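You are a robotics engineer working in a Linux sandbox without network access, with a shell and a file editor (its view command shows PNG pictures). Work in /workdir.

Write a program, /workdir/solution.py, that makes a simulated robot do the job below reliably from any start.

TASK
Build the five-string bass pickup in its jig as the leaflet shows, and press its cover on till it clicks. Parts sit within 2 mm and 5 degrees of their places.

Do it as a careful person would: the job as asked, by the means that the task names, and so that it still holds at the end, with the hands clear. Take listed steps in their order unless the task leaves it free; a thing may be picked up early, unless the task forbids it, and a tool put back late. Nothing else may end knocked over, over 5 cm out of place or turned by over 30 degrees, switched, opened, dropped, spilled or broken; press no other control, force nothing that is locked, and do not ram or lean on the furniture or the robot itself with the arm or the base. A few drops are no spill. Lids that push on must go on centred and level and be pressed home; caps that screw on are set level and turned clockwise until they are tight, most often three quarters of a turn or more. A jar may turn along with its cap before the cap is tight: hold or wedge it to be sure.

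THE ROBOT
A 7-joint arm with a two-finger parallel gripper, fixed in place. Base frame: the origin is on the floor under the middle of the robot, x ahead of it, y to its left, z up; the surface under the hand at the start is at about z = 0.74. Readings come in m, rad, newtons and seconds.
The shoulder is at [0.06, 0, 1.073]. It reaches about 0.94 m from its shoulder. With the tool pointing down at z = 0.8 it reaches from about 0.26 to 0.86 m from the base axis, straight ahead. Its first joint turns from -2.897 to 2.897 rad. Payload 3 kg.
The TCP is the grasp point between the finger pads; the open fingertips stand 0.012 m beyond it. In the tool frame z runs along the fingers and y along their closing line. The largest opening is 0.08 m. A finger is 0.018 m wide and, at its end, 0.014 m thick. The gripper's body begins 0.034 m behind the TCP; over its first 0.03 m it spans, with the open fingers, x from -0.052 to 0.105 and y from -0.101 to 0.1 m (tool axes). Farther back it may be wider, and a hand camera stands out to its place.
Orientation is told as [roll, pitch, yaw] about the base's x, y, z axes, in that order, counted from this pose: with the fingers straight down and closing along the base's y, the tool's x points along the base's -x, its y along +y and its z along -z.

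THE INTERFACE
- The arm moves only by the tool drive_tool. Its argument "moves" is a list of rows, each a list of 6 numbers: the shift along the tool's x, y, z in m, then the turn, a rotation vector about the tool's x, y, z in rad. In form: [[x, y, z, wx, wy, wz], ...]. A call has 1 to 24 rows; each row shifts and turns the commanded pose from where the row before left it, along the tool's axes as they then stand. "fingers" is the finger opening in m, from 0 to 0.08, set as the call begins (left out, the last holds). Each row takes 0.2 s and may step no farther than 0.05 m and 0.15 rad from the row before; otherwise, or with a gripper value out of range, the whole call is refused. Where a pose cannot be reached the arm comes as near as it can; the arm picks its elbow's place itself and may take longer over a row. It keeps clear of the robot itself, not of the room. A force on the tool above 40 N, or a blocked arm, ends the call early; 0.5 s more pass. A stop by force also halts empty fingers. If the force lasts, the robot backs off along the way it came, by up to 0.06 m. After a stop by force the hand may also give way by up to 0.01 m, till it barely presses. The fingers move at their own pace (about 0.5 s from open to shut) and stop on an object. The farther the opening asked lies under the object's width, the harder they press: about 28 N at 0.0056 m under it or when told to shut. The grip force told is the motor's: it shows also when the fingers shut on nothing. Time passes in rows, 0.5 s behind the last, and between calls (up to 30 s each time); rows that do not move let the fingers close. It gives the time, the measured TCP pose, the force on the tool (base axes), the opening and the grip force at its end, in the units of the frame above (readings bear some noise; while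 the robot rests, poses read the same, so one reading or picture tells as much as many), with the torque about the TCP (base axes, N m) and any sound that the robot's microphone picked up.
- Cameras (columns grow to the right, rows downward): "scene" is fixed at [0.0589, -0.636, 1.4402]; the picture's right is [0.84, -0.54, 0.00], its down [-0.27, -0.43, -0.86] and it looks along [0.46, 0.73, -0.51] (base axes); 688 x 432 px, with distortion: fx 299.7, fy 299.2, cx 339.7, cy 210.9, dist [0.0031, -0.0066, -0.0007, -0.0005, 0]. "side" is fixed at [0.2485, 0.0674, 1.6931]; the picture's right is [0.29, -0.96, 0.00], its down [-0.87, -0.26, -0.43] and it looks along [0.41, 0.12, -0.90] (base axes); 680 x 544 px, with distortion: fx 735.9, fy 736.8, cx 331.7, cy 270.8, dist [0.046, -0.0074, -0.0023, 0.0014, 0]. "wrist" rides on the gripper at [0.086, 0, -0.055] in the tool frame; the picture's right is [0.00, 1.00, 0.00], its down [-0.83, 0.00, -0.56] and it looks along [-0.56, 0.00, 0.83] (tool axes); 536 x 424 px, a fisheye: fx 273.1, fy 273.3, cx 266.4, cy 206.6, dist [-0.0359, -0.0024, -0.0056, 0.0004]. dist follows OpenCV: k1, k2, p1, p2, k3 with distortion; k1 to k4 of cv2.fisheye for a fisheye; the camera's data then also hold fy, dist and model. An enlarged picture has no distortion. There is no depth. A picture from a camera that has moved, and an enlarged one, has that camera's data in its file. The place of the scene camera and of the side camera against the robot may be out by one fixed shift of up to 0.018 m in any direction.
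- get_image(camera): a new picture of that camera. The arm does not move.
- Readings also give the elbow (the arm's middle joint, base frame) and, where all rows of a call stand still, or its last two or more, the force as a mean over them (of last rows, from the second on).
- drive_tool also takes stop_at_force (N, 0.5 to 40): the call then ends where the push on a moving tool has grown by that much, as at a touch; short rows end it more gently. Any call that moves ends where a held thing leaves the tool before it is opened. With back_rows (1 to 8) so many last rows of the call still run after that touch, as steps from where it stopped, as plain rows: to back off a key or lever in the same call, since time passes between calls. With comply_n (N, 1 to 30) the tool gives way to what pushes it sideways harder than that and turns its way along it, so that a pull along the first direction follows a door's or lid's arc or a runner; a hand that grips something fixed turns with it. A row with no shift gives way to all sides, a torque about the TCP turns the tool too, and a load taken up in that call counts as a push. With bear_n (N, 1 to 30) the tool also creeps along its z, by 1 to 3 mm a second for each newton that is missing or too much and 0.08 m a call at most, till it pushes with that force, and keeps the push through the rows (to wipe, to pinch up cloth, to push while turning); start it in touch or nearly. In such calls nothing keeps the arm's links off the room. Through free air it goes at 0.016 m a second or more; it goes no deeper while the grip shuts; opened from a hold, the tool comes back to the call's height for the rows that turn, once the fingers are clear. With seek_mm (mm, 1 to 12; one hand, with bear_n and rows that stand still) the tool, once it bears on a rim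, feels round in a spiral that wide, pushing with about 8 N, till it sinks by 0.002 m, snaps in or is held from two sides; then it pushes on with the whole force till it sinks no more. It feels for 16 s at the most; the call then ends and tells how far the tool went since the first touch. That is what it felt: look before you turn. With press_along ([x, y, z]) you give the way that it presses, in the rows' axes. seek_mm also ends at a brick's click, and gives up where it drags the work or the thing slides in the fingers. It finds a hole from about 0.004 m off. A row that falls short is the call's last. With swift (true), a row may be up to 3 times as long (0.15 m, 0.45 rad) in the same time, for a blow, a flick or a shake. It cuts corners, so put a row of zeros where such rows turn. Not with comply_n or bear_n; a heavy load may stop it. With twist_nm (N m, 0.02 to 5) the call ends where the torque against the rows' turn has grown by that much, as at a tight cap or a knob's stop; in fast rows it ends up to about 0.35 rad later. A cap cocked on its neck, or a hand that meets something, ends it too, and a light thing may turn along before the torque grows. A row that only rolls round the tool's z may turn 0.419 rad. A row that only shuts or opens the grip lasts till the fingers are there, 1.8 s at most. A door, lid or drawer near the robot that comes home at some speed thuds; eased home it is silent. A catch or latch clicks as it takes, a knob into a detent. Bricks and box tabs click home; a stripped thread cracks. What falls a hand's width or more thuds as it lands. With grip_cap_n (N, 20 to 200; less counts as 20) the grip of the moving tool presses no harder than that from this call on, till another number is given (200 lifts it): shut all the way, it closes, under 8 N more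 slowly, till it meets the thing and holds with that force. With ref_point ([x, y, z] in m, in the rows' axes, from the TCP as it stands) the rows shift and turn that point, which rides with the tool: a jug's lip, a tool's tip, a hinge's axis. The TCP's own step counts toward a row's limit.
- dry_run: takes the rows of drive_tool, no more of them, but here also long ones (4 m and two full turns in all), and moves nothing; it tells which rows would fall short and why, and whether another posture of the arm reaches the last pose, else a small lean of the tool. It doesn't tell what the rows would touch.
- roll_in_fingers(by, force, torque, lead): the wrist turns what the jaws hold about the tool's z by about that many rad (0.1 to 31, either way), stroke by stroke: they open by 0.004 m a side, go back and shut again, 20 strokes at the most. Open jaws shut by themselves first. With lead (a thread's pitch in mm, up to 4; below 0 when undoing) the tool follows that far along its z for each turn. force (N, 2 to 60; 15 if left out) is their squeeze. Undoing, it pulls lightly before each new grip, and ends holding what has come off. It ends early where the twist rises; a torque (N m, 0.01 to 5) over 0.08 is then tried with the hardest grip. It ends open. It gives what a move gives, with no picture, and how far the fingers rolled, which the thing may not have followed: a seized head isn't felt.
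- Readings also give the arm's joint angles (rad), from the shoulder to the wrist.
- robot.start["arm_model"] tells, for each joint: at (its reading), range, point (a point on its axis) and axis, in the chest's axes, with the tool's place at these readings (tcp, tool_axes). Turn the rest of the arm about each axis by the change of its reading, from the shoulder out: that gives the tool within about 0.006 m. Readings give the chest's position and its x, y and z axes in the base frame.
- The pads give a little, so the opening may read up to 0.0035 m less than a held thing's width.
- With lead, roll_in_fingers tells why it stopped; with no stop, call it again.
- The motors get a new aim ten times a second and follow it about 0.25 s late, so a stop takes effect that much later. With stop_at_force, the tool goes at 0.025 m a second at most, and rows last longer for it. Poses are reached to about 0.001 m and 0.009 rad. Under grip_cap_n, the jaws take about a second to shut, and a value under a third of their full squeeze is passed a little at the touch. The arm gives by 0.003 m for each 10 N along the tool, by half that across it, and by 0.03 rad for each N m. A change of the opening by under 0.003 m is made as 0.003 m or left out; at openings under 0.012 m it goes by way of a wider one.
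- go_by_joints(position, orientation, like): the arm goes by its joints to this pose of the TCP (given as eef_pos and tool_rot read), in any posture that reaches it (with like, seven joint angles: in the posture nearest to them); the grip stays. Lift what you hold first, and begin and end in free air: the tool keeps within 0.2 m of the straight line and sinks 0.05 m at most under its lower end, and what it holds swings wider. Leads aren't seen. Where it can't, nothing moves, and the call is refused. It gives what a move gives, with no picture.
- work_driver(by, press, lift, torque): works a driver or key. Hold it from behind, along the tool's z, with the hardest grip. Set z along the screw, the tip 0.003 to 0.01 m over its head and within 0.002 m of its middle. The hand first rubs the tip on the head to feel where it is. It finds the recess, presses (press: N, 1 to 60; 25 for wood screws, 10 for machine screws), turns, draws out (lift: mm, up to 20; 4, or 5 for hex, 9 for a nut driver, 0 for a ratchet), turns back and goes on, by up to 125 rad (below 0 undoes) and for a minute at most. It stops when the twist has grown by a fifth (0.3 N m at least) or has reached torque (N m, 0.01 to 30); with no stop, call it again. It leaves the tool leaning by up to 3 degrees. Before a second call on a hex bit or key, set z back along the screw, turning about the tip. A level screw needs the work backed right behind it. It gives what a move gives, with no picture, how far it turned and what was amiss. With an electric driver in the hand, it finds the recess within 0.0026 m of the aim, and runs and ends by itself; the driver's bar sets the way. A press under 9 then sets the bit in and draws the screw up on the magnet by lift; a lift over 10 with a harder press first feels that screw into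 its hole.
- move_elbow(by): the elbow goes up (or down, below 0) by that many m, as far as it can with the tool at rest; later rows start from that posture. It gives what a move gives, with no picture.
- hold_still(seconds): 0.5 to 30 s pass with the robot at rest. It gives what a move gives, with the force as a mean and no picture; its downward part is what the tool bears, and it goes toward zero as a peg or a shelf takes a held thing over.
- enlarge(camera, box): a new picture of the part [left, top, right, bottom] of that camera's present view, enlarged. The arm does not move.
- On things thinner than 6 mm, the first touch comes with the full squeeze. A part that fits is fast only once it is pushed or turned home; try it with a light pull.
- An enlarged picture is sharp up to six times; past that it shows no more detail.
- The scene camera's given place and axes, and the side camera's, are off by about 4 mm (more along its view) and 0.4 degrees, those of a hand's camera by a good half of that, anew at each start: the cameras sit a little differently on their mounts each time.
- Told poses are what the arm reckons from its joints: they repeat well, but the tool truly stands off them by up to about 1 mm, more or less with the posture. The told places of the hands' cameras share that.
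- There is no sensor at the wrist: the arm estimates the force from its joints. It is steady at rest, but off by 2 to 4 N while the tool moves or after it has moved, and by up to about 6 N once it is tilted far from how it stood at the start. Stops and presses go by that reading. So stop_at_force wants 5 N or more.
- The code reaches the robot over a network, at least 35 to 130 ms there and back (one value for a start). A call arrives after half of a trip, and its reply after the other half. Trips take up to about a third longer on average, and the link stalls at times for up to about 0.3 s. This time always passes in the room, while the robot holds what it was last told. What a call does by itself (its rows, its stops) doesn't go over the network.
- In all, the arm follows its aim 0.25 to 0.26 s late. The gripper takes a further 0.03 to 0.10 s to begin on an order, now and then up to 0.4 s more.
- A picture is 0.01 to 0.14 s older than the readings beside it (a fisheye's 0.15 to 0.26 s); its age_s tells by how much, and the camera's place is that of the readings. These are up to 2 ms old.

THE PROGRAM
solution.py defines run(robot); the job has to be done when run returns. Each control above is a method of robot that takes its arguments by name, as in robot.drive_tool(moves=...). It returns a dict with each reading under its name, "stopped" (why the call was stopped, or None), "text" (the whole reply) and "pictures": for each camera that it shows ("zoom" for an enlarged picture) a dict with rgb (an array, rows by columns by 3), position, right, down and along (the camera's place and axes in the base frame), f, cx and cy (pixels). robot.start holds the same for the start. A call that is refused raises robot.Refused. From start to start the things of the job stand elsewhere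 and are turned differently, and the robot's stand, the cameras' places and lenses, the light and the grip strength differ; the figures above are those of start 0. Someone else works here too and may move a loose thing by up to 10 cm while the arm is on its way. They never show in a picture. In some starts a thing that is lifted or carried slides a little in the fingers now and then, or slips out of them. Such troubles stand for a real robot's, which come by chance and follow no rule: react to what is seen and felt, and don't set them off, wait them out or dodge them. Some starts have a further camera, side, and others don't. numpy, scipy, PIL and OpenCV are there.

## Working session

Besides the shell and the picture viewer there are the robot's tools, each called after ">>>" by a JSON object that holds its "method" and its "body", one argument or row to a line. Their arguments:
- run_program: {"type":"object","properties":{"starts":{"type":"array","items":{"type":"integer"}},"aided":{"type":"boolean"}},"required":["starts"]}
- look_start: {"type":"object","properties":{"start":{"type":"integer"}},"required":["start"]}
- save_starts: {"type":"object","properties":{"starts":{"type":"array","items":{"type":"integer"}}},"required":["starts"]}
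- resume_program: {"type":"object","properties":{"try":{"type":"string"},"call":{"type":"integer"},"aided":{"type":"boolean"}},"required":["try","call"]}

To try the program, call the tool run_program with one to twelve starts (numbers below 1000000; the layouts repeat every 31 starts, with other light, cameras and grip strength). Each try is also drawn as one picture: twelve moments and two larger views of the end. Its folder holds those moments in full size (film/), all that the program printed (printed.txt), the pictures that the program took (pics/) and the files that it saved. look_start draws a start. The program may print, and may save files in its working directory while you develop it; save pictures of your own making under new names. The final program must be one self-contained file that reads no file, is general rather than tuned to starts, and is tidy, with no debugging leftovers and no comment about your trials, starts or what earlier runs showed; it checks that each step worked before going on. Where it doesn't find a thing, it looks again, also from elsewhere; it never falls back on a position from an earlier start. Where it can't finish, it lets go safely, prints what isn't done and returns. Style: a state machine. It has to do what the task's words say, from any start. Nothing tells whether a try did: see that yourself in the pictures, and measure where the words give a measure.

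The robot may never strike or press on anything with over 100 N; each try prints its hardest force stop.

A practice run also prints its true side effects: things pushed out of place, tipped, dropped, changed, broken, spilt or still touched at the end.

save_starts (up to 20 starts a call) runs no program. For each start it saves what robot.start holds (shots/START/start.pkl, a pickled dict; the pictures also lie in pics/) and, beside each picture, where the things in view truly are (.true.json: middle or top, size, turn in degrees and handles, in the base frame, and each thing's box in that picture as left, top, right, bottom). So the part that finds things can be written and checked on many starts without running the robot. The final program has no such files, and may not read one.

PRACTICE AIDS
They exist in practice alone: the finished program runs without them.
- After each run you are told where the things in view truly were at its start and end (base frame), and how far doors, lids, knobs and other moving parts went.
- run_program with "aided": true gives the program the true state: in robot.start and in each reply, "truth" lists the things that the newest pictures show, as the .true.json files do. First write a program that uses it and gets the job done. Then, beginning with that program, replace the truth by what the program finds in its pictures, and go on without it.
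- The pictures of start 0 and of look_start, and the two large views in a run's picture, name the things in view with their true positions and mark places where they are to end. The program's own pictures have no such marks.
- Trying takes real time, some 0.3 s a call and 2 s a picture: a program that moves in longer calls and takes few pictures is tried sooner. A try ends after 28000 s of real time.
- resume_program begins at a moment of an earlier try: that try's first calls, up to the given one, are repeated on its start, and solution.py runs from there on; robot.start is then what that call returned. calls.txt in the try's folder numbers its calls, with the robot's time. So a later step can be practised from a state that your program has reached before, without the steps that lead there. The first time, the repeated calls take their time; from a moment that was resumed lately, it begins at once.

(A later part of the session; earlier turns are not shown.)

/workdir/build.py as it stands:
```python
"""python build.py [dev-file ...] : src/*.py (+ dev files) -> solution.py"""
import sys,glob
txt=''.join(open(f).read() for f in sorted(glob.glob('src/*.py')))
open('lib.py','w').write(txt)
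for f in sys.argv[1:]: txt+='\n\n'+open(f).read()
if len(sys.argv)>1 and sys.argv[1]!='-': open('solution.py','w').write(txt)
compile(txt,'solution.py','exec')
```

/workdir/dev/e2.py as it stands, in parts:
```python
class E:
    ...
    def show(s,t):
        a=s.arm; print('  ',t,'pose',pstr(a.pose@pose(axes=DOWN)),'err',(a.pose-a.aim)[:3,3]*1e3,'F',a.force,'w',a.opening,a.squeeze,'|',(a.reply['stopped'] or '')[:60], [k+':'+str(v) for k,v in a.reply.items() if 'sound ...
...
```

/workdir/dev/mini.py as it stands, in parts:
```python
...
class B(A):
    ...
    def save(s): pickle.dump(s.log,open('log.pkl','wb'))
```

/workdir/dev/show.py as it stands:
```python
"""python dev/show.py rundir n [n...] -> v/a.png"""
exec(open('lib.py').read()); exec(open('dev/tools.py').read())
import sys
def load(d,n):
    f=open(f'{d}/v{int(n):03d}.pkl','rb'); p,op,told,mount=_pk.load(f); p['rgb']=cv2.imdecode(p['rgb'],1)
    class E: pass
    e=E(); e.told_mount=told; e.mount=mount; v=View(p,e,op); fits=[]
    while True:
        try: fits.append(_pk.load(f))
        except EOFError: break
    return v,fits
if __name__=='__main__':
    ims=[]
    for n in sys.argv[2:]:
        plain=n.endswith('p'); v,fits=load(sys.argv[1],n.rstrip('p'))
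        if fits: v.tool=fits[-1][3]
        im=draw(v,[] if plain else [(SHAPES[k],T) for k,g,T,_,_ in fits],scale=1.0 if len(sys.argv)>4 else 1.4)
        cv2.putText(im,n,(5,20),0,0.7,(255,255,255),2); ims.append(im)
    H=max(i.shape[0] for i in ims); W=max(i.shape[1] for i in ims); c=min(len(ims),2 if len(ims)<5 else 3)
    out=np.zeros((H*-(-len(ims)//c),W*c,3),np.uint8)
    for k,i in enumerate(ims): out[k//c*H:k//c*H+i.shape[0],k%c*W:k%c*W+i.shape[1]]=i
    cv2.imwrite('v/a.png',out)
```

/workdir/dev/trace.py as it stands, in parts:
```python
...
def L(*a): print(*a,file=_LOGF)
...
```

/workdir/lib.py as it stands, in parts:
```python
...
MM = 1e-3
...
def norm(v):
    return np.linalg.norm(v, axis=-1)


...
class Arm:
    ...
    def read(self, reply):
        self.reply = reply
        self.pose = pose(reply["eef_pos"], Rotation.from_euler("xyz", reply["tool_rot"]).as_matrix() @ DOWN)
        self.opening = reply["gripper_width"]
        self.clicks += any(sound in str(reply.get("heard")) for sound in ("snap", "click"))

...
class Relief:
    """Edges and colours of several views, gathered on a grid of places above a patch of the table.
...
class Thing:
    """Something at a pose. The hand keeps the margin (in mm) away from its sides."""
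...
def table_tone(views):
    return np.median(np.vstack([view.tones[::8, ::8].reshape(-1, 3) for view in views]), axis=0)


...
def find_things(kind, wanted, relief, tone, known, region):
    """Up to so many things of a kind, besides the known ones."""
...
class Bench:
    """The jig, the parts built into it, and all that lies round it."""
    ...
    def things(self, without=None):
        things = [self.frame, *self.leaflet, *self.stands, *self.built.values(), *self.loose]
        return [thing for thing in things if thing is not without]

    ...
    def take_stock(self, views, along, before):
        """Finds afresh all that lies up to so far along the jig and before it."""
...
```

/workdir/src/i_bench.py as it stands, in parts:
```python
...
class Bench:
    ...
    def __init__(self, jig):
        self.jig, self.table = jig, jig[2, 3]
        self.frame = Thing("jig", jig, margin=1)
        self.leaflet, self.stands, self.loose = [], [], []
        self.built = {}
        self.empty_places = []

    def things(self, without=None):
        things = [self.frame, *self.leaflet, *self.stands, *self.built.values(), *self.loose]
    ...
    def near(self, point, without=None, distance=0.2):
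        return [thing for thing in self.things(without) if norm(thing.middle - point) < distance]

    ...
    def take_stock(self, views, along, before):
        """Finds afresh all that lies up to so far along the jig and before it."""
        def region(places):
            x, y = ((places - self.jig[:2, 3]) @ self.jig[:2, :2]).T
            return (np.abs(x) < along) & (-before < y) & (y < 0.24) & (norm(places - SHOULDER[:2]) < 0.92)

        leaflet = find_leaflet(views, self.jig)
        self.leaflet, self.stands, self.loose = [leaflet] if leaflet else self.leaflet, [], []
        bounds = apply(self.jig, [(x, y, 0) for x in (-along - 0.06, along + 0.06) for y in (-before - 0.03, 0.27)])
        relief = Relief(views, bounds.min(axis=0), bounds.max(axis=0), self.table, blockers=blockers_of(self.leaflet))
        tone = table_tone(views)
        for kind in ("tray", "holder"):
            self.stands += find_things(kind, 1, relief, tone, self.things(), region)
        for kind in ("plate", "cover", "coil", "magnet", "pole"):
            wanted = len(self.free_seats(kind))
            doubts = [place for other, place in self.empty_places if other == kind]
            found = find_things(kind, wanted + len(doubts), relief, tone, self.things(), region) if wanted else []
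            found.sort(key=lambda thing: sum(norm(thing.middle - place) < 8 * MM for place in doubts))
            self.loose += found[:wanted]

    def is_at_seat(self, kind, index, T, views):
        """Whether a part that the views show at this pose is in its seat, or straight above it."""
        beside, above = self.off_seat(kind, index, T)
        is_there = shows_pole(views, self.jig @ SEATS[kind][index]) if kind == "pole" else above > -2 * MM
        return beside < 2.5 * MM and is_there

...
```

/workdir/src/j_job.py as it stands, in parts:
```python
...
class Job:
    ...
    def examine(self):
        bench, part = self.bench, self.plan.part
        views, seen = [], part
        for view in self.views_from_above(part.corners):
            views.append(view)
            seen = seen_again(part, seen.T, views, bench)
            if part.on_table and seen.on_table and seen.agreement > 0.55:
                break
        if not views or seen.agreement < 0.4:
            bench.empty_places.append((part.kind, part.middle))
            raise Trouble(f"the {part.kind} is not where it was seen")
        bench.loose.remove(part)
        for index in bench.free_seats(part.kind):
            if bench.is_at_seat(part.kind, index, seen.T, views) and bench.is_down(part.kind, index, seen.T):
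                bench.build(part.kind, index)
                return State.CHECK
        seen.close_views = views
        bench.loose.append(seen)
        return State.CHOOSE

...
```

>>> {"method": "run_program", "body": {
  "starts": [221,223,224,225,226,227]
}}

```text
start 221: the program ran to its end; ended at 1019 s after 589 calls; force stops 0; side effects: none; picture: runs/030_start221/film.png
truly, at the start (base frame, m): brass baseplate middle [0.365, 0.426, 0.758], turned 22.0 degrees; bar magnet middle [0.718, 0.455, 0.743], turned -156.0 degrees; pickup coil middle [0.587, 0.44, 0.746], turned -165.0 degrees; bar magnet middle [0.779, 0.405, 0.743], turned -44.0 degrees; pickup coil middle [0.489, 0.61, 0.746], turned 27.0 degrees; steel pole middle [0.683, 0.033, 0.748], turned -35.0 degrees; steel pole middle [0.451, 0.249, 0.748], turned 65.0 degrees; steel pole middle [0.481, 0.308, 0.748], turned -118.0 degrees; steel pole middle [0.509, 0.281, 0.748], turned 119.0 degrees; steel pole middle [0.715, 0.392, 0.748], turned -90.0 degrees; steel pole middle [0.54, 0.264, 0.748], turned -180.0 degrees; steel pole middle [0.551, 0.219, 0.748], turned 74.0 degrees; steel pole middle [0.579, 0.13, 0.748], turned 23.0 degrees; steel pole middle [0.623, 0.143, 0.748], turned 152.0 degrees; steel pole middle [0.583, 0.206, 0.748], turned 39.0 degrees; pickup cover middle [0.781, 0.263, 0.75], turned 133.0 degrees
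truly, at the end (base frame, m): brass baseplate middle [0.593, 0.324, 0.77], turned 135.0 degrees; bar magnet middle [0.601, 0.332, 0.767], turned -45.0 degrees; pickup coil middle [0.601, 0.332, 0.776], turned -45.0 degrees; bar magnet middle [0.585, 0.316, 0.767], turned -45.0 degrees; pickup coil middle [0.584, 0.316, 0.776], turned 135.0 degrees; steel pole middle [0.609, 0.291, 0.778], turned 10.0 degrees; steel pole middle [0.572, 0.328, 0.778], turned 81.0 degrees; steel pole middle [0.601, 0.332, 0.778], turned -88.0 degrees; steel pole middle [0.589, 0.344, 0.778], turned 149.0 degrees; steel pole middle [0.56, 0.341, 0.778], turned -89.0 degrees; steel pole middle [0.577, 0.357, 0.778], turned 180.0 degrees; steel pole middle [0.614, 0.32, 0.778], turned 104.0 degrees; steel pole middle [0.597, 0.303, 0.778], turned 53.0 degrees; steel pole middle [0.585, 0.316, 0.778], turned 169.0 degrees; steel pole middle [0.626, 0.307, 0.778], turned 101.0 degrees; pickup cover middle [0.593, 0.324, 0.774], turned 135.0 degrees
drag(magnet) drag(magnet) press(cover) calls 590 clock 1019 clicks 1
The pickup is built and its cover has clicked home.

start 223: the program ran to its end; ended at 914 s after 549 calls; force stops 0; side effects: none; picture: runs/030_start223/film.png
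truly, at the start (base frame, m): brass baseplate middle [0.639, 0.479, 0.758], turned 106.0 degrees; bar magnet middle [0.569, 0.24, 0.743], turned -60.0 degrees; pickup coil middle [0.707, 0.241, 0.746], turned 90.0 degrees; bar magnet middle [0.581, 0.324, 0.743], turned -8.0 degrees; pickup coil middle [0.758, 0.262, 0.746], turned 93.0 degrees; steel pole middle [0.534, 0.147, 0.748], turned 31.0 degrees; steel pole middle [0.441, 0.122, 0.748], turned -142.0 degrees; steel pole middle [0.457, 0.061, 0.748], turned -35.0 degrees; steel pole middle [0.508, 0.184, 0.748], turned -129.0 degrees; steel pole middle [0.481, -0.002, 0.748], turned 83.0 degrees; steel pole middle [0.712, 0.079, 0.748], turned 158.0 degrees; steel pole middle [0.825, 0.232, 0.748], turned -156.0 degrees; steel pole middle [0.411, 0.123, 0.748], turned -137.0 degrees; steel pole middle [0.801, 0.183, 0.748], turned -60.0 degrees; steel pole middle [0.721, 0.114, 0.748], turned -83.0 degrees; pickup cover middle [0.846, -0.039, 0.75], turned 29.0 degrees
truly, at the end (base frame, m): brass baseplate middle [0.648, 0.21, 0.77], turned 90.0 degrees; bar magnet middle [0.66, 0.211, 0.767], turned -90.0 degrees; pickup coil middle [0.637, 0.21, 0.776], turned 90.0 degrees; bar magnet middle [0.637, 0.21, 0.767], turned 90.0 degrees; pickup coil middle [0.66, 0.21, 0.776], turned 90.0 degrees; steel pole middle [0.66, 0.228, 0.778], turned 28.0 degrees; steel pole middle [0.637, 0.228, 0.778], turned -145.0 degrees; steel pole middle [0.637, 0.21, 0.778], turned -52.0 degrees; steel pole middle [0.66, 0.21, 0.778], turned -130.0 degrees; steel pole middle [0.637, 0.175, 0.778], turned 82.0 degrees; steel pole middle [0.66, 0.192, 0.778], turned 172.0 degrees; steel pole middle [0.637, 0.245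, 0.778], turned -142.0 degrees; steel pole middle [0.637, 0.193, 0.778], turned -151.0 degrees; steel pole middle [0.661, 0.175, 0.778], turned -45.0 degrees; steel pole middle [0.66, 0.245, 0.778], turned -84.0 degrees; pickup cover middle [0.648, 0.21, 0.774], turned 90.0 degrees
drag(coil) press(cover) calls 550 clock 914 clicks 1
The pickup is built and its cover has clicked home.

start 224: the program ran to its end; ended at 1010 s after 613 calls; force stops 1, the hardest at 40 N; side effects: none; picture: runs/030_start224/film.png
truly, at the start (base frame, m): brass baseplate middle [0.484, -0.217, 0.748], turned 129.0 degrees; bar magnet middle [0.47, -0.058, 0.743], turned 107.0 degrees; pickup coil middle [0.771, -0.091, 0.75], turned 157.0 degrees; bar magnet middle [0.599, -0.013, 0.758], turned -51.0 degrees; pickup coil middle [0.787, 0.013, 0.758], turned 74.0 degrees; steel pole middle [0.76, -0.217, 0.748], turned 159.0 degrees; steel pole middle [0.706, -0.525, 0.748], turned 35.0 degrees; steel pole middle [0.476, -0.579, 0.748], turned 100.0 degrees; steel pole middle [0.676, -0.321, 0.748], turned 96.0 degrees; steel pole middle [0.451, -0.412, 0.748], turned 152.0 degrees; steel pole middle [0.792, -0.477, 0.748], turned -113.0 degrees; steel pole middle [0.733, -0.246, 0.748], turned -143.0 degrees; steel pole middle [0.707, -0.198, 0.748], turned -147.0 degrees; steel pole middle [0.694, -0.163, 0.748], turned -140.0 degrees; steel pole middle [0.515, -0.346, 0.748], turned 159.0 degrees; pickup cover middle [0.734, -0.355, 0.75], turned -85.0 degrees
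truly, at the end (base frame, m): brass baseplate middle [0.598, -0.24, 0.77], turned -90.0 degrees; bar magnet middle [0.61, -0.241, 0.767], turned 90.0 degrees; pickup coil middle [0.61, -0.241, 0.776], turned -90.0 degrees; bar magnet middle [0.587, -0.24, 0.767], turned -90.0 degrees; pickup coil middle [0.586, -0.241, 0.776], turned 90.0 degrees; steel pole middle [0.586, -0.206, 0.778], turned 159.0 degrees; steel pole middle [0.586, -0.241, 0.778], turned 109.0 degrees; steel pole middle [0.587, -0.276, 0.778], turned 161.0 degrees; steel pole middle [0.61, -0.206, 0.778], turned 111.0 degrees; steel pole middle [0.587, -0.223, 0.778], turned 167.0 degrees; steel pole middle [0.586, -0.258, 0.778], turned -65.0 degrees; steel pole middle [0.61, -0.275, 0.778], turned -98.0 degrees; steel pole middle [0.61, -0.223, 0.778], turned -112.0 degrees; steel pole middle [0.61, -0.241, 0.778], turned -102.0 degrees; steel pole middle [0.61, -0.258, 0.778], turned -155.0 degrees; pickup cover middle [0.598, -0.24, 0.774], turned -90.0 degrees
T[examine c187] the coil is not where it was seen
set_down(coil) tip(coil) press(cover) calls 614 clock 1010 clicks 1
The pickup is built and its cover has clicked home.

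start 225: the program ran to its end; ended at 1081 s after 633 calls; force stops 0; side effects: none; picture: runs/030_start225/film.png
truly, at the start (base frame, m): brass baseplate middle [0.336, 0.521, 0.763], turned 121.0 degrees; bar magnet middle [0.5, 0.53, 0.743], turned 103.0 degrees; pickup coil middle [0.298, 0.426, 0.746], turned -55.0 degrees; bar magnet middle [0.372, 0.716, 0.751], turned 77.0 degrees; pickup coil middle [0.509, 0.67, 0.754], turned 148.0 degrees; steel pole middle [0.591, 0.436, 0.748], turned -27.0 degrees; steel pole middle [0.731, 0.443, 0.748], turned 146.0 degrees; steel pole middle [0.365, 0.292, 0.748], turned 30.0 degrees; steel pole middle [0.61, 0.378, 0.748], turned 82.0 degrees; steel pole middle [0.505, 0.595, 0.748], turned 12.0 degrees; steel pole middle [0.565, 0.403, 0.748], turned 31.0 degrees; steel pole middle [0.614, 0.512, 0.748], turned 146.0 degrees; steel pole middle [0.434, 0.58, 0.748], turned 164.0 degrees; steel pole middle [0.422, 0.401, 0.748], turned -102.0 degrees; steel pole middle [0.675, 0.204, 0.748], turned 134.0 degrees; pickup cover middle [0.692, 0.375, 0.75], turned -129.0 degrees
truly, at the end (base frame, m): brass baseplate middle [0.452, 0.465, 0.77], turned 135.0 degrees; bar magnet middle [0.46, 0.474, 0.767], turned 135.0 degrees; pickup coil middle [0.46, 0.474, 0.776], turned -45.0 degrees; bar magnet middle [0.443, 0.458, 0.767], turned 135.0 degrees; pickup coil middle [0.444, 0.457, 0.776], turned 135.0 degrees; steel pole middle [0.485, 0.449, 0.778], turned 1.0 degrees; steel pole middle [0.456, 0.445, 0.778], turned 171.0 degrees; steel pole middle [0.444, 0.458, 0.778], turned 32.0 degrees; steel pole middle [0.431, 0.47, 0.778], turned 99.0 degrees; steel pole middle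 [0.473, 0.462, 0.778], turned 24.0 degrees; steel pole middle [0.46, 0.474, 0.778], turned 46.0 degrees; steel pole middle [0.419, 0.482, 0.778], turned 146.0 degrees; steel pole middle [0.448, 0.487, 0.778], turned 165.0 degrees; steel pole middle [0.435, 0.499, 0.778], turned -62.0 degrees; steel pole middle [0.468, 0.433, 0.778], turned 167.0 degrees; pickup cover middle [0.452, 0.465, 0.774], turned -45.0 degrees
T[examine c200] the coil is not where it was seen
T[examine c241] the coil is not where it was seen
drag(coil) press(cover) calls 634 clock 1081 clicks 1
The pickup is built and its cover has clicked home.

start 226: the program ran to its end; ended at 1097 s after 621 calls; force stops 0; side effects: none; picture: runs/030_start226/film.png
truly, at the start (base frame, m): brass baseplate middle [0.127, 0.537, 0.748], turned 105.0 degrees; bar magnet middle [0.302, 0.457, 0.743], turned 146.0 degrees; pickup coil middle [0.39, 0.42, 0.751], turned 132.0 degrees; bar magnet middle [0.596, 0.476, 0.743], turned 74.0 degrees; pickup coil middle [0.384, 0.787, 0.746], turned -91.0 degrees; steel pole middle [0.326, 0.377, 0.748], turned -141.0 degrees; steel pole middle [0.441, 0.25, 0.748], turned 102.0 degrees; steel pole middle [0.681, 0.249, 0.748], turned -41.0 degrees; steel pole middle [0.424, 0.33, 0.748], turned 133.0 degrees; steel pole middle [0.547, 0.495, 0.748], turned 177.0 degrees; steel pole middle [0.467, 0.331, 0.748], turned 4.0 degrees; steel pole middle [0.577, 0.563, 0.748], turned 104.0 degrees; steel pole middle [0.497, 0.233, 0.748], turned 164.0 degrees; steel pole middle [0.547, 0.418, 0.748], turned 110.0 degrees; steel pole middle [0.462, 0.557, 0.748], turned -125.0 degrees; pickup cover middle [0.707, 0.412, 0.75], turned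 35.0 degrees
truly, at the end (base frame, m): brass baseplate middle [0.451, 0.466, 0.77], turned 135.0 degrees; bar magnet middle [0.443, 0.458, 0.767], turned 135.0 degrees; pickup coil middle [0.443, 0.457, 0.776], turned 135.0 degrees; bar magnet middle [0.46, 0.474, 0.767], turned 135.0 degrees; pickup coil middle [0.46, 0.474, 0.776], turned -45.0 degrees; steel pole middle [0.418, 0.482, 0.778], turned -156.0 degrees; steel pole middle [0.443, 0.458, 0.778], turned 119.0 degrees; steel pole middle [0.468, 0.432, 0.778], turned -11.0 degrees; steel pole middle [0.485, 0.449, 0.778], turned 148.0 degrees; steel pole middle [0.447, 0.487, 0.778], turned -153.0 degrees; steel pole middle [0.472, 0.462, 0.778], turned 31.0 degrees; steel pole middle [0.431, 0.47, 0.778], turned 104.0 degrees; steel pole middle [0.455, 0.445, 0.778], turned 179.0 degrees; steel pole middle [0.459, 0.474, 0.778], turned 124.0 degrees; steel pole middle [0.435, 0.499, 0.778], turned -95.0 degrees; pickup cover middle [0.451, 0.466, 0.774], turned 135.0 degrees
tip(coil) tip(coil) drag(coil) press(cover) calls 622 clock 1097 clicks 1
The pickup is built and its cover has clicked home.

start 227: the program ran to its end; ended at 938 s after 543 calls; force stops 0; side effects: none; picture: runs/030_start227/film.png
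truly, at the start (base frame, m): brass baseplate middle [-0.016, 0.595, 0.751], turned 112.0 degrees; bar magnet middle [0.274, 0.454, 0.743], turned 130.0 degrees; pickup coil middle [0.042, 0.71, 0.761], turned -36.0 degrees; bar magnet middle [0.396, 0.76, 0.743], turned -120.0 degrees; pickup coil middle [0.073, 0.783, 0.761], turned -4.0 degrees; steel pole middle [0.214, 0.433, 0.748], turned -118.0 degrees; steel pole middle [0.595, 0.589, 0.748], turned -32.0 degrees; steel pole middle [0.457, 0.755, 0.748], turned 178.0 degrees; steel pole middle [0.286, 0.521, 0.748], turned -73.0 degrees; steel pole middle [0.207, 0.52, 0.748], turned 81.0 degrees; steel pole middle [0.47, 0.436, 0.748], turned 136.0 degrees; steel pole middle [0.515, 0.638, 0.748], turned 43.0 degrees; steel pole middle [0.597, 0.671, 0.748], turned 2.0 degrees; steel pole middle [0.387, 0.674, 0.748], turned 17.0 degrees; steel pole middle [0.473, 0.646, 0.748], turned 158.0 degrees; pickup cover middle [0.251, 0.741, 0.75], turned -86.0 degrees
truly, at the end (base frame, m): brass baseplate middle [0.29, 0.598, 0.77], turned 180.0 degrees; bar magnet middle [0.29, 0.61, 0.767], turned 180.0 degrees; pickup coil middle [0.29, 0.61, 0.776], turned 0.0 degrees; bar magnet middle [0.29, 0.587, 0.767], turned -1.0 degrees; pickup coil middle [0.29, 0.586, 0.776], turned 0.0 degrees; steel pole middle [0.307, 0.61, 0.778], turned -89.0 degrees; steel pole middle [0.307, 0.586, 0.778], turned 13.0 degrees; steel pole middle [0.272, 0.587, 0.778], turned -122.0 degrees; steel pole middle [0.255, 0.61, 0.778], turned -56.0 degrees; steel pole middle [0.272, 0.61, 0.778], turned 111.0 degrees; steel pole middle [0.29, 0.586, 0.778], turned 167.0 degrees; steel pole middle [0.255, 0.586, 0.778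], turned 60.0 degrees; steel pole middle [0.325, 0.586, 0.778], turned 78.0 degrees; steel pole middle [0.29, 0.61, 0.778], turned 62.0 degrees; steel pole middle [0.325, 0.61, 0.778], turned -157.0 degrees; pickup cover middle [0.29, 0.598, 0.774], turned 0.0 degrees
T[pick c66] the fingers did not get the plate
press(cover) calls 544 clock 938 clicks 1
The pickup is built and its cover has clicked home.
```

```bash
cd /workdir; f(){ grep -E "^==|TROUBLE|EXTRA|seen|^    (coil|plate) |^    (PICK|DRAG|TIP|EXAM)" $1 | grep -v "== choose" | cut -c1-$2; }; f runs/030_start225/log.txt 110 | sed -n '/call1[89][0-9]/,/call3[0-2][0-9]/p' | head -42; echo; f runs/030_start224/log.txt 210 | grep -B3 -A9 -E "TROUBLE|EXTRA.*force"| head -36; echo; grep -B12 TROUBLE runs/030_start227/log.txt | cut -c1-120
```

```text
== check call184 t317 coil
    EXAMINE None coil [498.77 683.67 746.45] 0.1s
== examine call192 t330 coil
      seen coil v49 [ 3.23 -0.09 -0.57] 0.54 False tilt 8.6
      seen coil v50 [ 2.76 -0.36  0.14] 0.30 False tilt 8.7
   TROUBLE the coil is not where it was seen
== recover call200 t344 coil
== survey call201 t346 coil
    coil [509.39 669.12 756.34] 0.65 False 
    PICK State.INSERT coil [509.39 669.12 756.34] 0.2s
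== examine call233 t383 coil
      seen coil v66 [-3.79 -7.17 10.05] 0.63 False tilt 30.9
      seen coil v67 [-3.84 -7.14 10.07] 0.35 False tilt 30.9
   TROUBLE the coil is not where it was seen
== recover call241 t419 coil
== survey call242 t420 coil
    coil [512.22 673.28 746.45] 0.68 True 
    EXAMINE None coil [512.22 673.28 746.45] 0.1s
== examine call274 t456 coil
      seen coil v83 [-2.68 -3.53  7.56] 0.69 False tilt 8.5
      seen coil v84 [-2.68 -3.54  7.54] 0.73 False tilt 8.9
    DRAG None coil [509.54 669.74 753.99] 0.9s
== drag call282 t491 coil
== survey call290 t512 coil
    coil [514.56 637.92 746.45] 0.80 True 
    PICK State.INSERT coil [514.56 637.92 746.45] 0.2s
== examine call322 t547 coil

      seen magnet v29 [ 0.16  0.39 -0.  ] 0.86 True tilt 0.0
    PICK State.INSERT magnet [470.58 -57.53 743.16] 0.1s
== pick call83 t139 magnet
      EXTRA {'stopped in row 1': 'the force on the tool passed its limit at 40 N (the readings are from after the stop); the commanded pose is now the measured one'} [-0.8, -0.3, -0.3] [469.2 -57.4 752.7]
== insert call91 t155 magnet
== check call101 t168 magnet
    PICK State.INSERT magnet [599.78 -12.83 757.66] 0.2s
== examine call109 t182 magnet
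      seen magnet v35 [ 0.34 -0.02 -1.55] 0.91 False tilt 1.3
      seen magnet v36 [-0.39  0.12  1.05] 0.68 False tilt 3.3
    PICK State.INSERT magnet [599.39 -12.71 758.71] 0.2s
== pick call117 t196 magnet
== insert call126 t210 magnet
--
== examine call179 t298 coil
      seen coil v49 [ 0.67 -3.93 -0.38] 0.09 False tilt 14.2
      seen coil v50 [ 0.89 -7.37 -0.84] 0.16 False tilt 12.1
   TROUBLE the coil is not where it was seen
== recover call187 t312 coil
== survey call188 t313 coil
    coil [804.77   4.6  751.16] 0.75 True toppled
    EXAMINE None coil [804.77   4.6  751.16] 0.0s
== examine call220 t348 coil
      seen coil v66 [0.14 0.19 0.  ] 0.65 True tilt 90.0
    PICK State.SET_DOWN coil [804.9    4.8  751.16] 0.2s
== pick call224 t371 coil
== set_down call232 t388 coil

      seen plate v23 [ 0.19  0.46 -1.37] 0.80 False tilt 4.6
      seen plate v24 [ 0.15  0.08 -0.36] 0.64 False tilt 4.8
== choose call57 t101 plate
    PICK State.INSERT plate [-15.52 594.63 752.13] 0.2s
    held [ 8.  -0.  12.1] rot [0. 0. 0.] open 60
== pick call57 t101 plate
      fit plate v[25] [ 0.24 -0.17 -0.48] [ 0.3  -0.34 -0.05] 0.79
      fit plate v[23, 24, 25] [-0.2   0.11  0.38] [0.01 0.29 0.  ] 0.65
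      feel 6 True left [ 0.59  0.95 -0.15] F [ 1.3 -1.9  0.8]
      EXTRA {'stopped in row 3': 'the held thing left the tool; the commanded pose is now the measured one'} [0.8, -0.5,
      fingers 0.0 -> 0.7 z 757.3 grip 0.1
      fingers 59.8 -> 59.6 z 757.4 grip 0.0
   TROUBLE the fingers did not get the plate
```

```bash
cd /workdir; cat > dev/t_near.py <<'E'
import sys,re,time
exec(open('dev/show.py').read().split("if __name__")[0])
def case(d,ns,kind,survey):
    cal=_pk.load(open(d+'/cal.pkl','rb')); bench=Bench(cal['jig'])
    svs=[load(d,n)[0] for n in survey]; tone=table_tone(svs)
    bench.take_stock(svs,0.40,0.30)
    vs=[load(d,n) for n in ns]; part=Thing(kind,vs[0][1][0][1]); views=[v for v,_ in vs]
    others=[t for t in bench.things() if not (t.kind==kind and norm(t.middle-part.middle)<0.03)]
    t0=time.time()
    relief=Relief(views,part.middle-0.1,part.middle+0.1,bench.table)
    f=find_things(kind,1,relief,tone,others,lambda p:norm(p-part.middle[:2])<0.03)
    print(d,ns,part.middle*1e3,[(t.middle*1e3,round(t.agreement,2),t.on_table,round(np.degrees(np.arccos(t.T[2,2])),1)) for t in f],tone-table_tone(views),time.time()-t0)
case('runs/030_start225',(49,50),'coil',range(51,66))
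case('runs/030_start225',(66,67),'coil',range(51,66))
case('runs/030_start225',(83,84),'coil',range(51,66))
case('runs/030_start224',(49,50),'coil',range(51,66))
E
python dev/t_near.py
```

```text
runs/030_start225 (49, 50) [498.77 683.67 746.45] [(array([509.53, 669.7 , 753.96]), np.float64(0.77), False, np.float64(8.8))] [0.29 0.33 0.37] 0.504889965057373
runs/030_start225 (66, 67) [509.39 669.12 756.34] [(array([509.38, 669.36, 754.11]), np.float64(0.72), False, np.float64(9.1))] [0.26 0.28 0.31] 0.5917332172393799
runs/030_start225 (83, 84) [512.22 673.28 746.45] [(array([509.43, 669.5 , 754.18]), np.float64(0.68), False, np.float64(9.0))] [0.28 0.3  0.33] 0.6350665092468262
runs/030_start224 (49, 50) [787.75  12.7  757.54] [(array([804.83,   4.73, 751.16]), np.float64(0.66), True, np.float64(90.0))] [0.35 0.5  0.63] 1.2939434051513672
```

```bash
cd /workdir; python - <<'E'
def sub(path, old, new):
    t=open(path).read(); assert t.count(old)==1,(path,old,t.count(old)); open(path,'w').write(t.replace(old,new))
sub('src/i_bench.py','''        tone = table_tone(views)
        for kind in ("tray", "holder"):
            self.stands += find_things(kind, 1, relief, tone, self.things(), region)
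''','''        self.tone = tone = table_tone(views)
        for kind in ("tray", "holder"):
            self.stands += find_things(kind, 1, relief, tone, self.things(), region)
''')
sub('src/i_bench.py','''        self.empty_places = []
''','''        self.empty_places = []
        self.tone = None
''')
sub('src/i_bench.py','''    def is_at_seat(''','''    def search_near(self, part, views):
        """The part, if close views show it clearly within a few centimetres of where it was thought to be."""
        def region(places):
            return norm(places - part.middle[:2]) < 30 * MM

        relief = Relief(views, part.middle - 0.1, part.middle + 0.1, self.table)
        found = find_things(part.kind, 1, relief, self.tone, self.things(without=part), region)
        return next((thing for thing in found if thing.agreement > 0.55), None)

    def is_at_seat(''')
sub('src/j_job.py','''        if not views or seen.agreement < 0.4:
''','''        if views and seen.agreement < 0.5:
            seen = bench.search_near(part, views) or seen
        if not views or seen.agreement < 0.4:
''')
E
cat >> dev/trace.py <<'E'
_sn=Bench.search_near
def _sn2(self,part,views):
    t=_sn(self,part,views); L('      search_near',t and ((t.middle-part.middle)*1e3,round(t.agreement,2),t.on_table)); print(f'near({part.kind},{bool(t)})',end=' '); return t
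Bench.search_near=_sn2
E
python build.py dev/tools.py dev/trace.py; rm -f runs/02[0-6]*/v*.pkl.bak; df -h /workdir | tail -1
```

```text
/dev/vda        252G  7.5G   74G  10% /
```

>>> {"method": "run_program", "body": {
  "starts": [228,229,230,231,232,233]
}}

```text
start 228: the program ran to its end; ended at 1033 s after 622 calls; force stops 0; side effects: none; picture: runs/031_start228/film.png
truly, at the start (base frame, m): brass baseplate middle [0.325, 0.438, 0.748], turned 99.0 degrees; bar magnet middle [0.505, 0.433, 0.753], turned 175.0 degrees; pickup coil middle [0.532, 0.536, 0.76], turned -62.0 degrees; bar magnet middle [0.384, 0.573, 0.743], turned -14.0 degrees; pickup coil middle [0.622, 0.503, 0.746], turned 45.0 degrees; steel pole middle [0.56, 0.252, 0.748], turned -3.0 degrees; steel pole middle [0.492, 0.339, 0.748], turned 67.0 degrees; steel pole middle [0.701, 0.308, 0.748], turned -40.0 degrees; steel pole middle [0.459, 0.264, 0.748], turned -128.0 degrees; steel pole middle [0.495, 0.179, 0.748], turned 135.0 degrees; steel pole middle [0.605, 0.106, 0.748], turned 141.0 degrees; steel pole middle [0.575, 0.442, 0.748], turned -67.0 degrees; steel pole middle [0.525, 0.261, 0.748], turned -34.0 degrees; steel pole middle [0.56, 0.121, 0.748], turned -74.0 degrees; steel pole middle [0.857, 0.293, 0.748], turned 128.0 degrees; pickup cover middle [0.781, 0.244, 0.75], turned -44.0 degrees
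truly, at the end (base frame, m): brass baseplate middle [0.557, 0.36, 0.77], turned 135.0 degrees; bar magnet middle [0.566, 0.368, 0.767], turned 135.0 degrees; pickup coil middle [0.549, 0.351, 0.776], turned -45.0 degrees; bar magnet middle [0.549, 0.352, 0.767], turned -45.0 degrees; pickup coil middle [0.565, 0.368, 0.776], turned 135.0 degrees; steel pole middle [0.578, 0.355, 0.778], turned 27.0 degrees; steel pole middle [0.541, 0.393, 0.778], turned 112.0 degrees; steel pole middle [0.524, 0.376, 0.778], turned -24.0 degrees; steel pole middle [0.591, 0.343, 0.778], turned -98.0 degrees; steel pole middle [0.536, 0.364, 0.778], turned 166.0 degrees; steel pole middle [0.561, 0.339, 0.778], turned 171.0 degrees; steel pole middle [0.553, 0.38, 0.778], turned -22.0 degrees; steel pole middle [0.566, 0.368, 0.778], turned 11.0 degrees; steel pole middle [0.549, 0.351, 0.778], turned -43.0 degrees; steel pole middle [0.573, 0.327, 0.778], turned -142.0 degrees; pickup cover middle [0.557, 0.36, 0.774], turned -45.0 degrees
T[pick c55] the plate has been moved
T[pick c133] the fingers met something on their way to the magnet
press(cover) calls 623 clock 1033 clicks 1
The pickup is built and its cover has clicked home.

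start 229: the program ran to its end; ended at 1239 s after 717 calls; force stops 1, the hardest at 40 N; side effects: none; picture: runs/031_start229/film.png
truly, at the start (base frame, m): brass baseplate middle [0.371, 0.569, 0.763], turned -45.0 degrees; bar magnet middle [0.554, 0.699, 0.743], turned 141.0 degrees; pickup coil middle [0.446, 0.484, 0.76], turned -124.0 degrees; bar magnet middle [0.579, 0.542, 0.743], turned 124.0 degrees; pickup coil middle [0.346, 0.68, 0.746], turned -138.0 degrees; steel pole middle [0.624, 0.188, 0.748], turned 116.0 degrees; steel pole middle [0.308, 0.4, 0.748], turned -153.0 degrees; steel pole middle [0.578, 0.592, 0.748], turned -46.0 degrees; steel pole middle [0.334, 0.46, 0.748], turned 146.0 degrees; steel pole middle [0.517, 0.248, 0.748], turned -151.0 degrees; steel pole middle [0.495, 0.564, 0.748], turned 133.0 degrees; steel pole middle [0.644, 0.413, 0.748], turned -132.0 degrees; steel pole middle [0.448, 0.405, 0.748], turned -41.0 degrees; steel pole middle [0.571, 0.385, 0.748], turned -99.0 degrees; steel pole middle [0.672, 0.51, 0.748], turned 131.0 degrees; pickup cover middle [0.532, 0.18, 0.75], turned -127.0 degrees
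truly, at the end (base frame, m): brass baseplate middle [0.522, 0.466, 0.77], turned -45.0 degrees; bar magnet middle [0.514, 0.457, 0.767], turned 135.0 degrees; pickup coil middle [0.531, 0.474, 0.776], turned -45.0 degrees; bar magnet middle [0.53, 0.474, 0.767], turned 135.0 degrees; pickup coil middle [0.514, 0.457, 0.776], turned -45.0 degrees; steel pole middle [0.538, 0.433, 0.778], turned 146.0 degrees; steel pole middle [0.526, 0.445, 0.778], turned -167.0 degrees; steel pole middle [0.489, 0.482, 0.778], turned -3.0 degrees; steel pole middle [0.502, 0.47, 0.778], turned 127.0 degrees; steel pole middle [0.514, 0.457, 0.778], turned -151.0 degrees; steel pole middle [0.531, 0.474, 0.778], turned 141.0 degrees; steel pole middle [0.543, 0.461, 0.778], turned -103.0 degrees; steel pole middle [0.518, 0.486, 0.778], turned -24.0 degrees; steel pole middle [0.506, 0.499, 0.778], turned -128.0 degrees; steel pole middle [0.555, 0.449, 0.778], turned 143.0 degrees; pickup cover middle [0.522, 0.466, 0.774], turned -45.0 degrees
T[drag c130] stopped in row 19: the force on the tool passed its limit at 40 N (the
T[drag c174] the magnet was not felt
T[drag c217] the magnet was not felt
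drag(magnet) drag(magnet) press(cover) calls 718 clock 1238 clicks 1
The pickup is built and its cover has clicked home.

start 230: the program ran to its end; ended at 963 s after 590 calls; force stops 0; side effects: none; picture: runs/031_start230/film.png
truly, at the start (base frame, m): brass baseplate middle [0.175, 0.725, 0.748], turned -121.0 degrees; bar magnet middle [0.242, 0.624, 0.757], turned -114.0 degrees; pickup coil middle [0.424, 0.722, 0.746], turned -136.0 degrees; bar magnet middle [0.453, 0.539, 0.754], turned 164.0 degrees; pickup coil middle [0.159, 0.59, 0.746], turned 110.0 degrees; steel pole middle [0.267, 0.416, 0.748], turned -31.0 degrees; steel pole middle [0.572, 0.401, 0.748], turned 82.0 degrees; steel pole middle [0.238, 0.436, 0.748], turned -111.0 degrees; steel pole middle [0.526, 0.49, 0.748], turned 42.0 degrees; steel pole middle [0.407, 0.325, 0.748], turned 104.0 degrees; steel pole middle [0.631, 0.445, 0.748], turned 52.0 degrees; steel pole middle [0.276, 0.354, 0.748], turned -38.0 degrees; steel pole middle [0.255, 0.522, 0.748], turned -138.0 degrees; steel pole middle [0.356, 0.636, 0.748], turned 100.0 degrees; steel pole middle [0.386, 0.397, 0.748], turned -8.0 degrees; pickup cover middle [0.527, 0.619, 0.75], turned -51.0 degrees
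truly, at the end (base frame, m): brass baseplate middle [0.381, 0.536, 0.77], turned -45.0 degrees; bar magnet middle [0.389, 0.545, 0.767], turned -45.0 degrees; pickup coil middle [0.389, 0.544, 0.776], turned -45.0 degrees; bar magnet middle [0.373, 0.528, 0.767], turned 135.0 degrees; pickup coil middle [0.373, 0.528, 0.776], turned 135.0 degrees; steel pole middle [0.414, 0.519, 0.778], turned -31.0 degrees; steel pole middle [0.385, 0.516, 0.778], turned 104.0 degrees; steel pole middle [0.348, 0.553, 0.778], turned -141.0 degrees; steel pole middle [0.401, 0.532, 0.778], turned 54.0 degrees; steel pole middle [0.373, 0.528, 0.778], turned 101.0 degrees; steel pole middle [0.397, 0.503, 0.778], turned 52.0 degrees; steel pole middle [0.36, 0.541, 0.778], turned -34.0 degrees; steel pole middle [0.377, 0.557, 0.778], turned -153.0 degrees; steel pole middle [0.365, 0.569, 0.778], turned 100.0 degrees; steel pole middle [0.389, 0.544, 0.778], turned 7.0 degrees; pickup cover middle [0.381, 0.536, 0.774], turned -45.0 degrees
near(magnet,False) drag(magnet) T[pick c206] the coil has been moved
press(cover) calls 591 clock 963 clicks 1
The pickup is built and its cover has clicked home.

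start 231: the program ran to its end; ended at 1154 s after 647 calls; force stops 0; side effects: none; picture: runs/031_start231/film.png
truly, at the start (base frame, m): brass baseplate middle [0.301, 0.73, 0.748], turned 176.0 degrees; bar magnet middle [0.251, 0.58, 0.752], turned 61.0 degrees; pickup coil middle [0.496, 0.661, 0.746], turned -78.0 degrees; bar magnet middle [0.19, 0.5, 0.743], turned 157.0 degrees; pickup coil middle [0.078, 0.741, 0.746], turned 85.0 degrees; steel pole middle [0.386, 0.466, 0.748], turned -125.0 degrees; steel pole middle [0.65, 0.48, 0.748], turned -83.0 degrees; steel pole middle [0.401, 0.517, 0.748], turned 49.0 degrees; steel pole middle [0.657, 0.611, 0.748], turned 56.0 degrees; steel pole middle [0.461, 0.349, 0.748], turned -91.0 degrees; steel pole middle [0.473, 0.751, 0.748], turned 174.0 degrees; steel pole middle [0.322, 0.497, 0.748], turned -29.0 degrees; steel pole middle [0.389, 0.709, 0.748], turned 68.0 degrees; steel pole middle [0.406, 0.385, 0.748], turned 35.0 degrees; steel pole middle [0.38, 0.779, 0.748], turned -106.0 degrees; pickup cover middle [0.599, 0.704, 0.75], turned 67.0 degrees
truly, at the end (base frame, m): brass baseplate middle [0.34, 0.598, 0.77], turned -180.0 degrees; bar magnet middle [0.34, 0.61, 0.767], turned 180.0 degrees; pickup coil middle [0.34, 0.587, 0.776], turned 0.0 degrees; bar magnet middle [0.34, 0.587, 0.767], turned 180.0 degrees; pickup coil middle [0.34, 0.61, 0.776], turned 180.0 degrees; steel pole middle [0.358, 0.61, 0.778], turned -82.0 degrees; steel pole middle [0.375, 0.587, 0.778], turned -63.0 degrees; steel pole middle [0.305, 0.61, 0.778], turned 64.0 degrees; steel pole middle [0.358, 0.587, 0.778], turned 130.0 degrees; steel pole middle [0.34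, 0.587, 0.778], turned -43.0 degrees; steel pole middle [0.305, 0.587, 0.778], turned -135.0 degrees; steel pole middle [0.323, 0.61, 0.778], turned 16.0 degrees; steel pole middle [0.34, 0.61, 0.778], turned 115.0 degrees; steel pole middle [0.322, 0.587, 0.778], turned 79.0 degrees; steel pole middle [0.375, 0.61, 0.778], turned -32.0 degrees; pickup cover middle [0.34, 0.598, 0.774], turned 180.0 degrees
T[pick c62] stopped in row 4: the held thing left the tool; the commanded pose is 
T[insert c214] stopped in row 10: the held thing left the tool; the commanded pose is
set_down(coil) tip(coil) press(cover) calls 648 clock 1154 clicks 1
The pickup is built and its cover has clicked home.

start 232: the program ran to its end; ended at 1418 s after 823 calls; force stops 0; side effects: none; picture: runs/031_start232/film.png
truly, at the start (base frame, m): brass baseplate middle [0.155, 0.624, 0.751], turned -12.0 degrees; bar magnet middle [0.599, 0.491, 0.743], turned -147.0 degrees; pickup coil middle [0.289, 0.458, 0.746], turned 123.0 degrees; bar magnet middle [0.509, 0.625, 0.743], turned 51.0 degrees; pickup coil middle [0.3, 0.755, 0.749], turned 96.0 degrees; steel pole middle [0.412, 0.28, 0.748], turned -12.0 degrees; steel pole middle [0.373, 0.358, 0.748], turned 96.0 degrees; steel pole middle [0.481, 0.328, 0.748], turned -142.0 degrees; steel pole middle [0.429, 0.622, 0.748], turned -170.0 degrees; steel pole middle [0.386, 0.425, 0.748], turned 82.0 degrees; steel pole middle [0.46, 0.356, 0.748], turned 128.0 degrees; steel pole middle [0.316, 0.544, 0.748], turned 131.0 degrees; steel pole middle [0.517, 0.522, 0.748], turned 38.0 degrees; steel pole middle [0.353, 0.313, 0.748], turned -136.0 degrees; steel pole middle [0.416, 0.391, 0.748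], turned 44.0 degrees; pickup cover middle [0.739, 0.352, 0.75], turned 79.0 degrees
truly, at the end (base frame, m): brass baseplate middle [0.451, 0.466, 0.77], turned -45.0 degrees; bar magnet middle [0.459, 0.474, 0.767], turned -45.0 degrees; pickup coil middle [0.46, 0.474, 0.776], turned 135.0 degrees; bar magnet middle [0.443, 0.458, 0.767], turned 135.0 degrees; pickup coil middle [0.443, 0.458, 0.776], turned 135.0 degrees; steel pole middle [0.454, 0.445, 0.778], turned -12.0 degrees; steel pole middle [0.484, 0.449, 0.778], turned 111.0 degrees; steel pole middle [0.418, 0.483, 0.778], turned -98.0 degrees; steel pole middle [0.43, 0.47, 0.778], turned 174.0 degrees; steel pole middle [0.435, 0.499, 0.778], turned 98.0 degrees; steel pole middle [0.472, 0.461, 0.778], turned 157.0 degrees; steel pole middle [0.316, 0.544, 0.748], turned 131.0 degrees; steel pole middle [0.459, 0.474, 0.778], turned 53.0 degrees; steel pole middle [0.443, 0.458, 0.778], turned -136.0 degrees; steel pole middle [0.447, 0.486, 0.778], turned 58.0 degrees; pickup cover middle [0.739, 0.352, 0.75], turned 79.0 degrees
near(pole,False) T[examine c354] the pole is not where it was seen
near(pole,False) T[choose c395] no pole can be reached
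near(pole,False) T[examine c525] the pole is not where it was seen
near(pole,False) T[examine c585] the pole is not where it was seen
near(pole,False) T[examine c645] the pole is not where it was seen
near(pole,False) T[examine c704] the pole is not where it was seen
near(pole,False) T[examine c763] the pole is not where it was seen
near(pole,False) T[choose c823] no pole can be reached
calls 824 clock 1418 clicks 0
Not done: 1 x pole not fitted, 1 x cover not fitted, the cover has not clicked
Last trouble: no pole can be reached

start 233: the program ran to its end; ended at 1001 s after 593 calls; force stops 0; side effects: none; picture: runs/031_start233/film.png
truly, at the start (base frame, m): brass baseplate middle [0.086, 0.461, 0.756], turned 106.0 degrees; bar magnet middle [0.059, 0.572, 0.752], turned 2.0 degrees; pickup coil middle [0.034, 0.636, 0.749], turned -170.0 degrees; bar magnet middle [0.255, 0.523, 0.743], turned 12.0 degrees; pickup coil middle [0.356, 0.715, 0.746], turned 17.0 degrees; steel pole middle [0.391, 0.519, 0.748], turned 149.0 degrees; steel pole middle [0.444, 0.642, 0.748], turned 168.0 degrees; steel pole middle [0.342, 0.503, 0.748], turned 121.0 degrees; steel pole middle [0.457, 0.715, 0.748], turned -40.0 degrees; steel pole middle [0.456, 0.582, 0.748], turned -133.0 degrees; steel pole middle [0.211, 0.637, 0.748], turned 95.0 degrees; steel pole middle [0.649, 0.582, 0.748], turned 76.0 degrees; steel pole middle [0.354, 0.468, 0.748], turned 87.0 degrees; steel pole middle [0.281, 0.484, 0.748], turned -98.0 degrees; steel pole middle [0.49, 0.518, 0.748], turned 171.0 degrees; pickup cover middle [0.599, 0.674, 0.75], turned 124.0 degrees
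truly, at the end (base frame, m): brass baseplate middle [0.341, 0.598, 0.77], turned 180.0 degrees; bar magnet middle [0.341, 0.587, 0.767], turned 0.0 degrees; pickup coil middle [0.341, 0.587, 0.776], turned 180.0 degrees; bar magnet middle [0.341, 0.61, 0.767], turned 0.0 degrees; pickup coil middle [0.341, 0.61, 0.776], turned 0.0 degrees; steel pole middle [0.306, 0.61, 0.778], turned 163.0 degrees; steel pole middle [0.341, 0.61, 0.778], turned -133.0 degrees; steel pole middle [0.323, 0.61, 0.778], turned 166.0 degrees; steel pole middle [0.341, 0.587, 0.778], turned 20.0 degrees; steel pole middle [0.359, 0.61, 0.778], turned -91.0 degrees; steel pole middle [0.323, 0.587, 0.778], turned 109.0 degrees; steel pole middle [0.376, 0.586, 0.778], turned 150.0 degrees; steel pole middle [0.306, 0.587, 0.778], turned 92.0 degrees; steel pole middle [0.376, 0.609, 0.778], turned -54.0 degrees; steel pole middle [0.359, 0.587, 0.778], turned -160.0 degrees; pickup cover middle [0.341, 0.598, 0.774], turned 180.0 degrees
T[insert c200] stopped in row 3: the held thing left the tool; the commanded pose is 
drag(cover) press(cover) calls 594 clock 1000 clicks 1
The pickup is built and its cover has clicked home.
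```

```bash
cd /workdir; grep -n -E "== survey|TROUBLE|search_near|^    pole .* 0\.[34][0-9] |^    pole \[31" runs/031_start232/log.txt | cut -c1-110; sed -n 1,21p runs/031_start232/log.txt | cut -c1-100; grep -B22 -m1 "no pole can" runs/031_start232/log.txt | cut -c1-100
```

```text
3:== survey call15 t21 
22:    pole [315.48 544.59 749.08] 0.57 True 
306:      search_near None
307:   TROUBLE the pole is not where it was seen
310:== survey call355 t619 pole
324:      search_near None
326:   TROUBLE no pole can be reached
329:== survey call396 t692 
337:    pole [720.77 142.09 749.08] 0.46 True 
413:      search_near None
414:   TROUBLE the pole is not where it was seen
417:== survey call526 t903 pole
422:    pole [728.26 136.54 749.08] 0.49 True 
429:      search_near None
430:   TROUBLE the pole is not where it was seen
433:== survey call586 t1008 pole
444:      search_near None
445:   TROUBLE the pole is not where it was seen
448:== survey call646 t1112 pole
459:      search_near None
460:   TROUBLE the pole is not where it was seen
463:== survey call705 t1213 pole
468:    pole [735.48 165.51 749.08] 0.43 True 
475:      search_near None
476:   TROUBLE the pole is not where it was seen
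479:== survey call764 t1317 pole
490:      search_near None
492:   TROUBLE no pole can be reached
== locate call1 t0 
   jig [451.12 466.08 740.58] rot [  0.     0.   -44.89] mount [-1.35 -1.1   0.66] [-0.06  0.15  0.0
== survey call15 t21 
    tray [303.17 639.98 748.08] 0.69 True 
    holder [567.85 314.24 746.88] 0.90 True 
    leaflet [669.64 655.14 871.46] 1.00 False toppled
    plate [155.07 625.19 750.44] 0.71 False 
    cover [738.8  352.83 751.08] 0.71 True 
    coil [288.36 458.9  746.58] 0.67 True 
    coil [300.64 756.61 746.58] 0.58 True 
    magnet [598.84 492.63 743.58] 0.78 True 
    magnet [509.02 626.42 743.58] 0.77 True 
    pole [352.79 313.63 749.08] 0.64 True 
    pole [372.62 358.63 749.08] 0.64 True 
    pole [480.8  329.19 749.08] 0.63 True 
    pole [415.5  392.03 749.08] 0.63 True 
    pole [428.7  622.44 749.08] 0.61 True 
    pole [459.96 357.13 749.08] 0.61 True 
    pole [385.76 426.16 749.08] 0.61 True 
    pole [411.8  281.46 749.08] 0.59 True 
    pole [516.07 523.28 749.08] 0.59 True 
      seen pole v78 [-0.15  0.07 -0.  ] 0.55 True tilt 0.0
      seen pole v79 [ 0.29 -0.01 -0.  ] 0.40 True tilt 0.0
      search_near None
   TROUBLE the pole is not where it was seen
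== recover call354 t617 pole
      fingers 84.0 -> 80.0 z 864.1 grip 0.0
== survey call355 t619 pole
    tray [303.07 640.07 748.08] 0.69 True 
    holder [567.84 314.16 746.88] 0.90 True 
    leaflet [663.98 657.96 871.46] 1.00 False toppled
    cover [738.65 352.74 751.08] 0.72 True 
    pole [352.69 313.61 749.08] 0.64 True 
    pole [411.67 281.29 749.08] 0.60 True 
    pole [428.6  622.29 749.08] 0.59 True 
    pole [456.27 447.98 781.87] 0.60 False toppled
== choose call387 t656 pole
    EXAMINE None pole [456.27 447.98 781.87] 0.0s
== examine call387 t656 pole
      seen pole v95 [ 1.3  -1.34 -0.31] 0.40 False tilt 88.7
      seen pole v96 [ 1.7  -0.69 -1.8 ] 0.43 False tilt 84.3
      search_near None
== choose call395 t689 pole
   TROUBLE no pole can be reached
```

```bash
cd /workdir; python dev/show.py runs/031_start232 78 79 79p 95 96 96p; python -c "
from PIL import Image; i=Image.open('/workdir/v/a.png'); print(i.size); i.thumbnail((1300,1000)); i.save('/workdir/v/a.png')"; sed -n '433,447p;479,492p' runs/031_start232/log.txt | cut -c1-100
```

```text
(1608, 1072)
== survey call586 t1008 pole
    tray [302.91 640.15 748.08] 0.72 True 
    holder [567.98 314.22 746.88] 0.87 True 
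    leaflet [665.39 656.54 871.46] 1.00 False toppled
    cover [738.7  352.71 751.08] 0.75 True 
    pole [487.16 451.02 780.6 ] 0.60 False toppled
== choose call637 t1068 pole
    EXAMINE None pole [487.16 451.02 780.6 ] 0.0s
== examine call637 t1068 pole
      seen pole v185 [ 4.35 -1.79 -1.41] 0.26 False tilt 88.4
      seen pole v186 [ 1.15 -1.92 -2.36] 0.38 False tilt 83.8
      search_near None
   TROUBLE the pole is not where it was seen
== recover call645 t1110 pole
      fingers 84.0 -> 80.0 z 895.4 grip 0.1
== survey call764 t1317 pole
    tray [303.06 640.24 748.08] 0.70 True 
    holder [568.   314.32 746.88] 0.93 True 
    leaflet [665.39 656.54 871.46] 1.00 False toppled
    cover [738.63 352.97 751.08] 0.76 True 
    pole [431.48 473.01 779.  ] 0.55 False toppled
== choose call815 t1376 pole
    EXAMINE None pole [431.48 473.01 779.  ] 0.0s
== examine call815 t1376 pole
      seen pole v263 [0.91 0.46 0.54] 0.36 False tilt 83.5
      seen pole v264 [ 2.15 -1.94 -0.35] 0.49 False tilt 82.5
      search_near None
== choose call823 t1415 pole
   TROUBLE no pole can be reached
```

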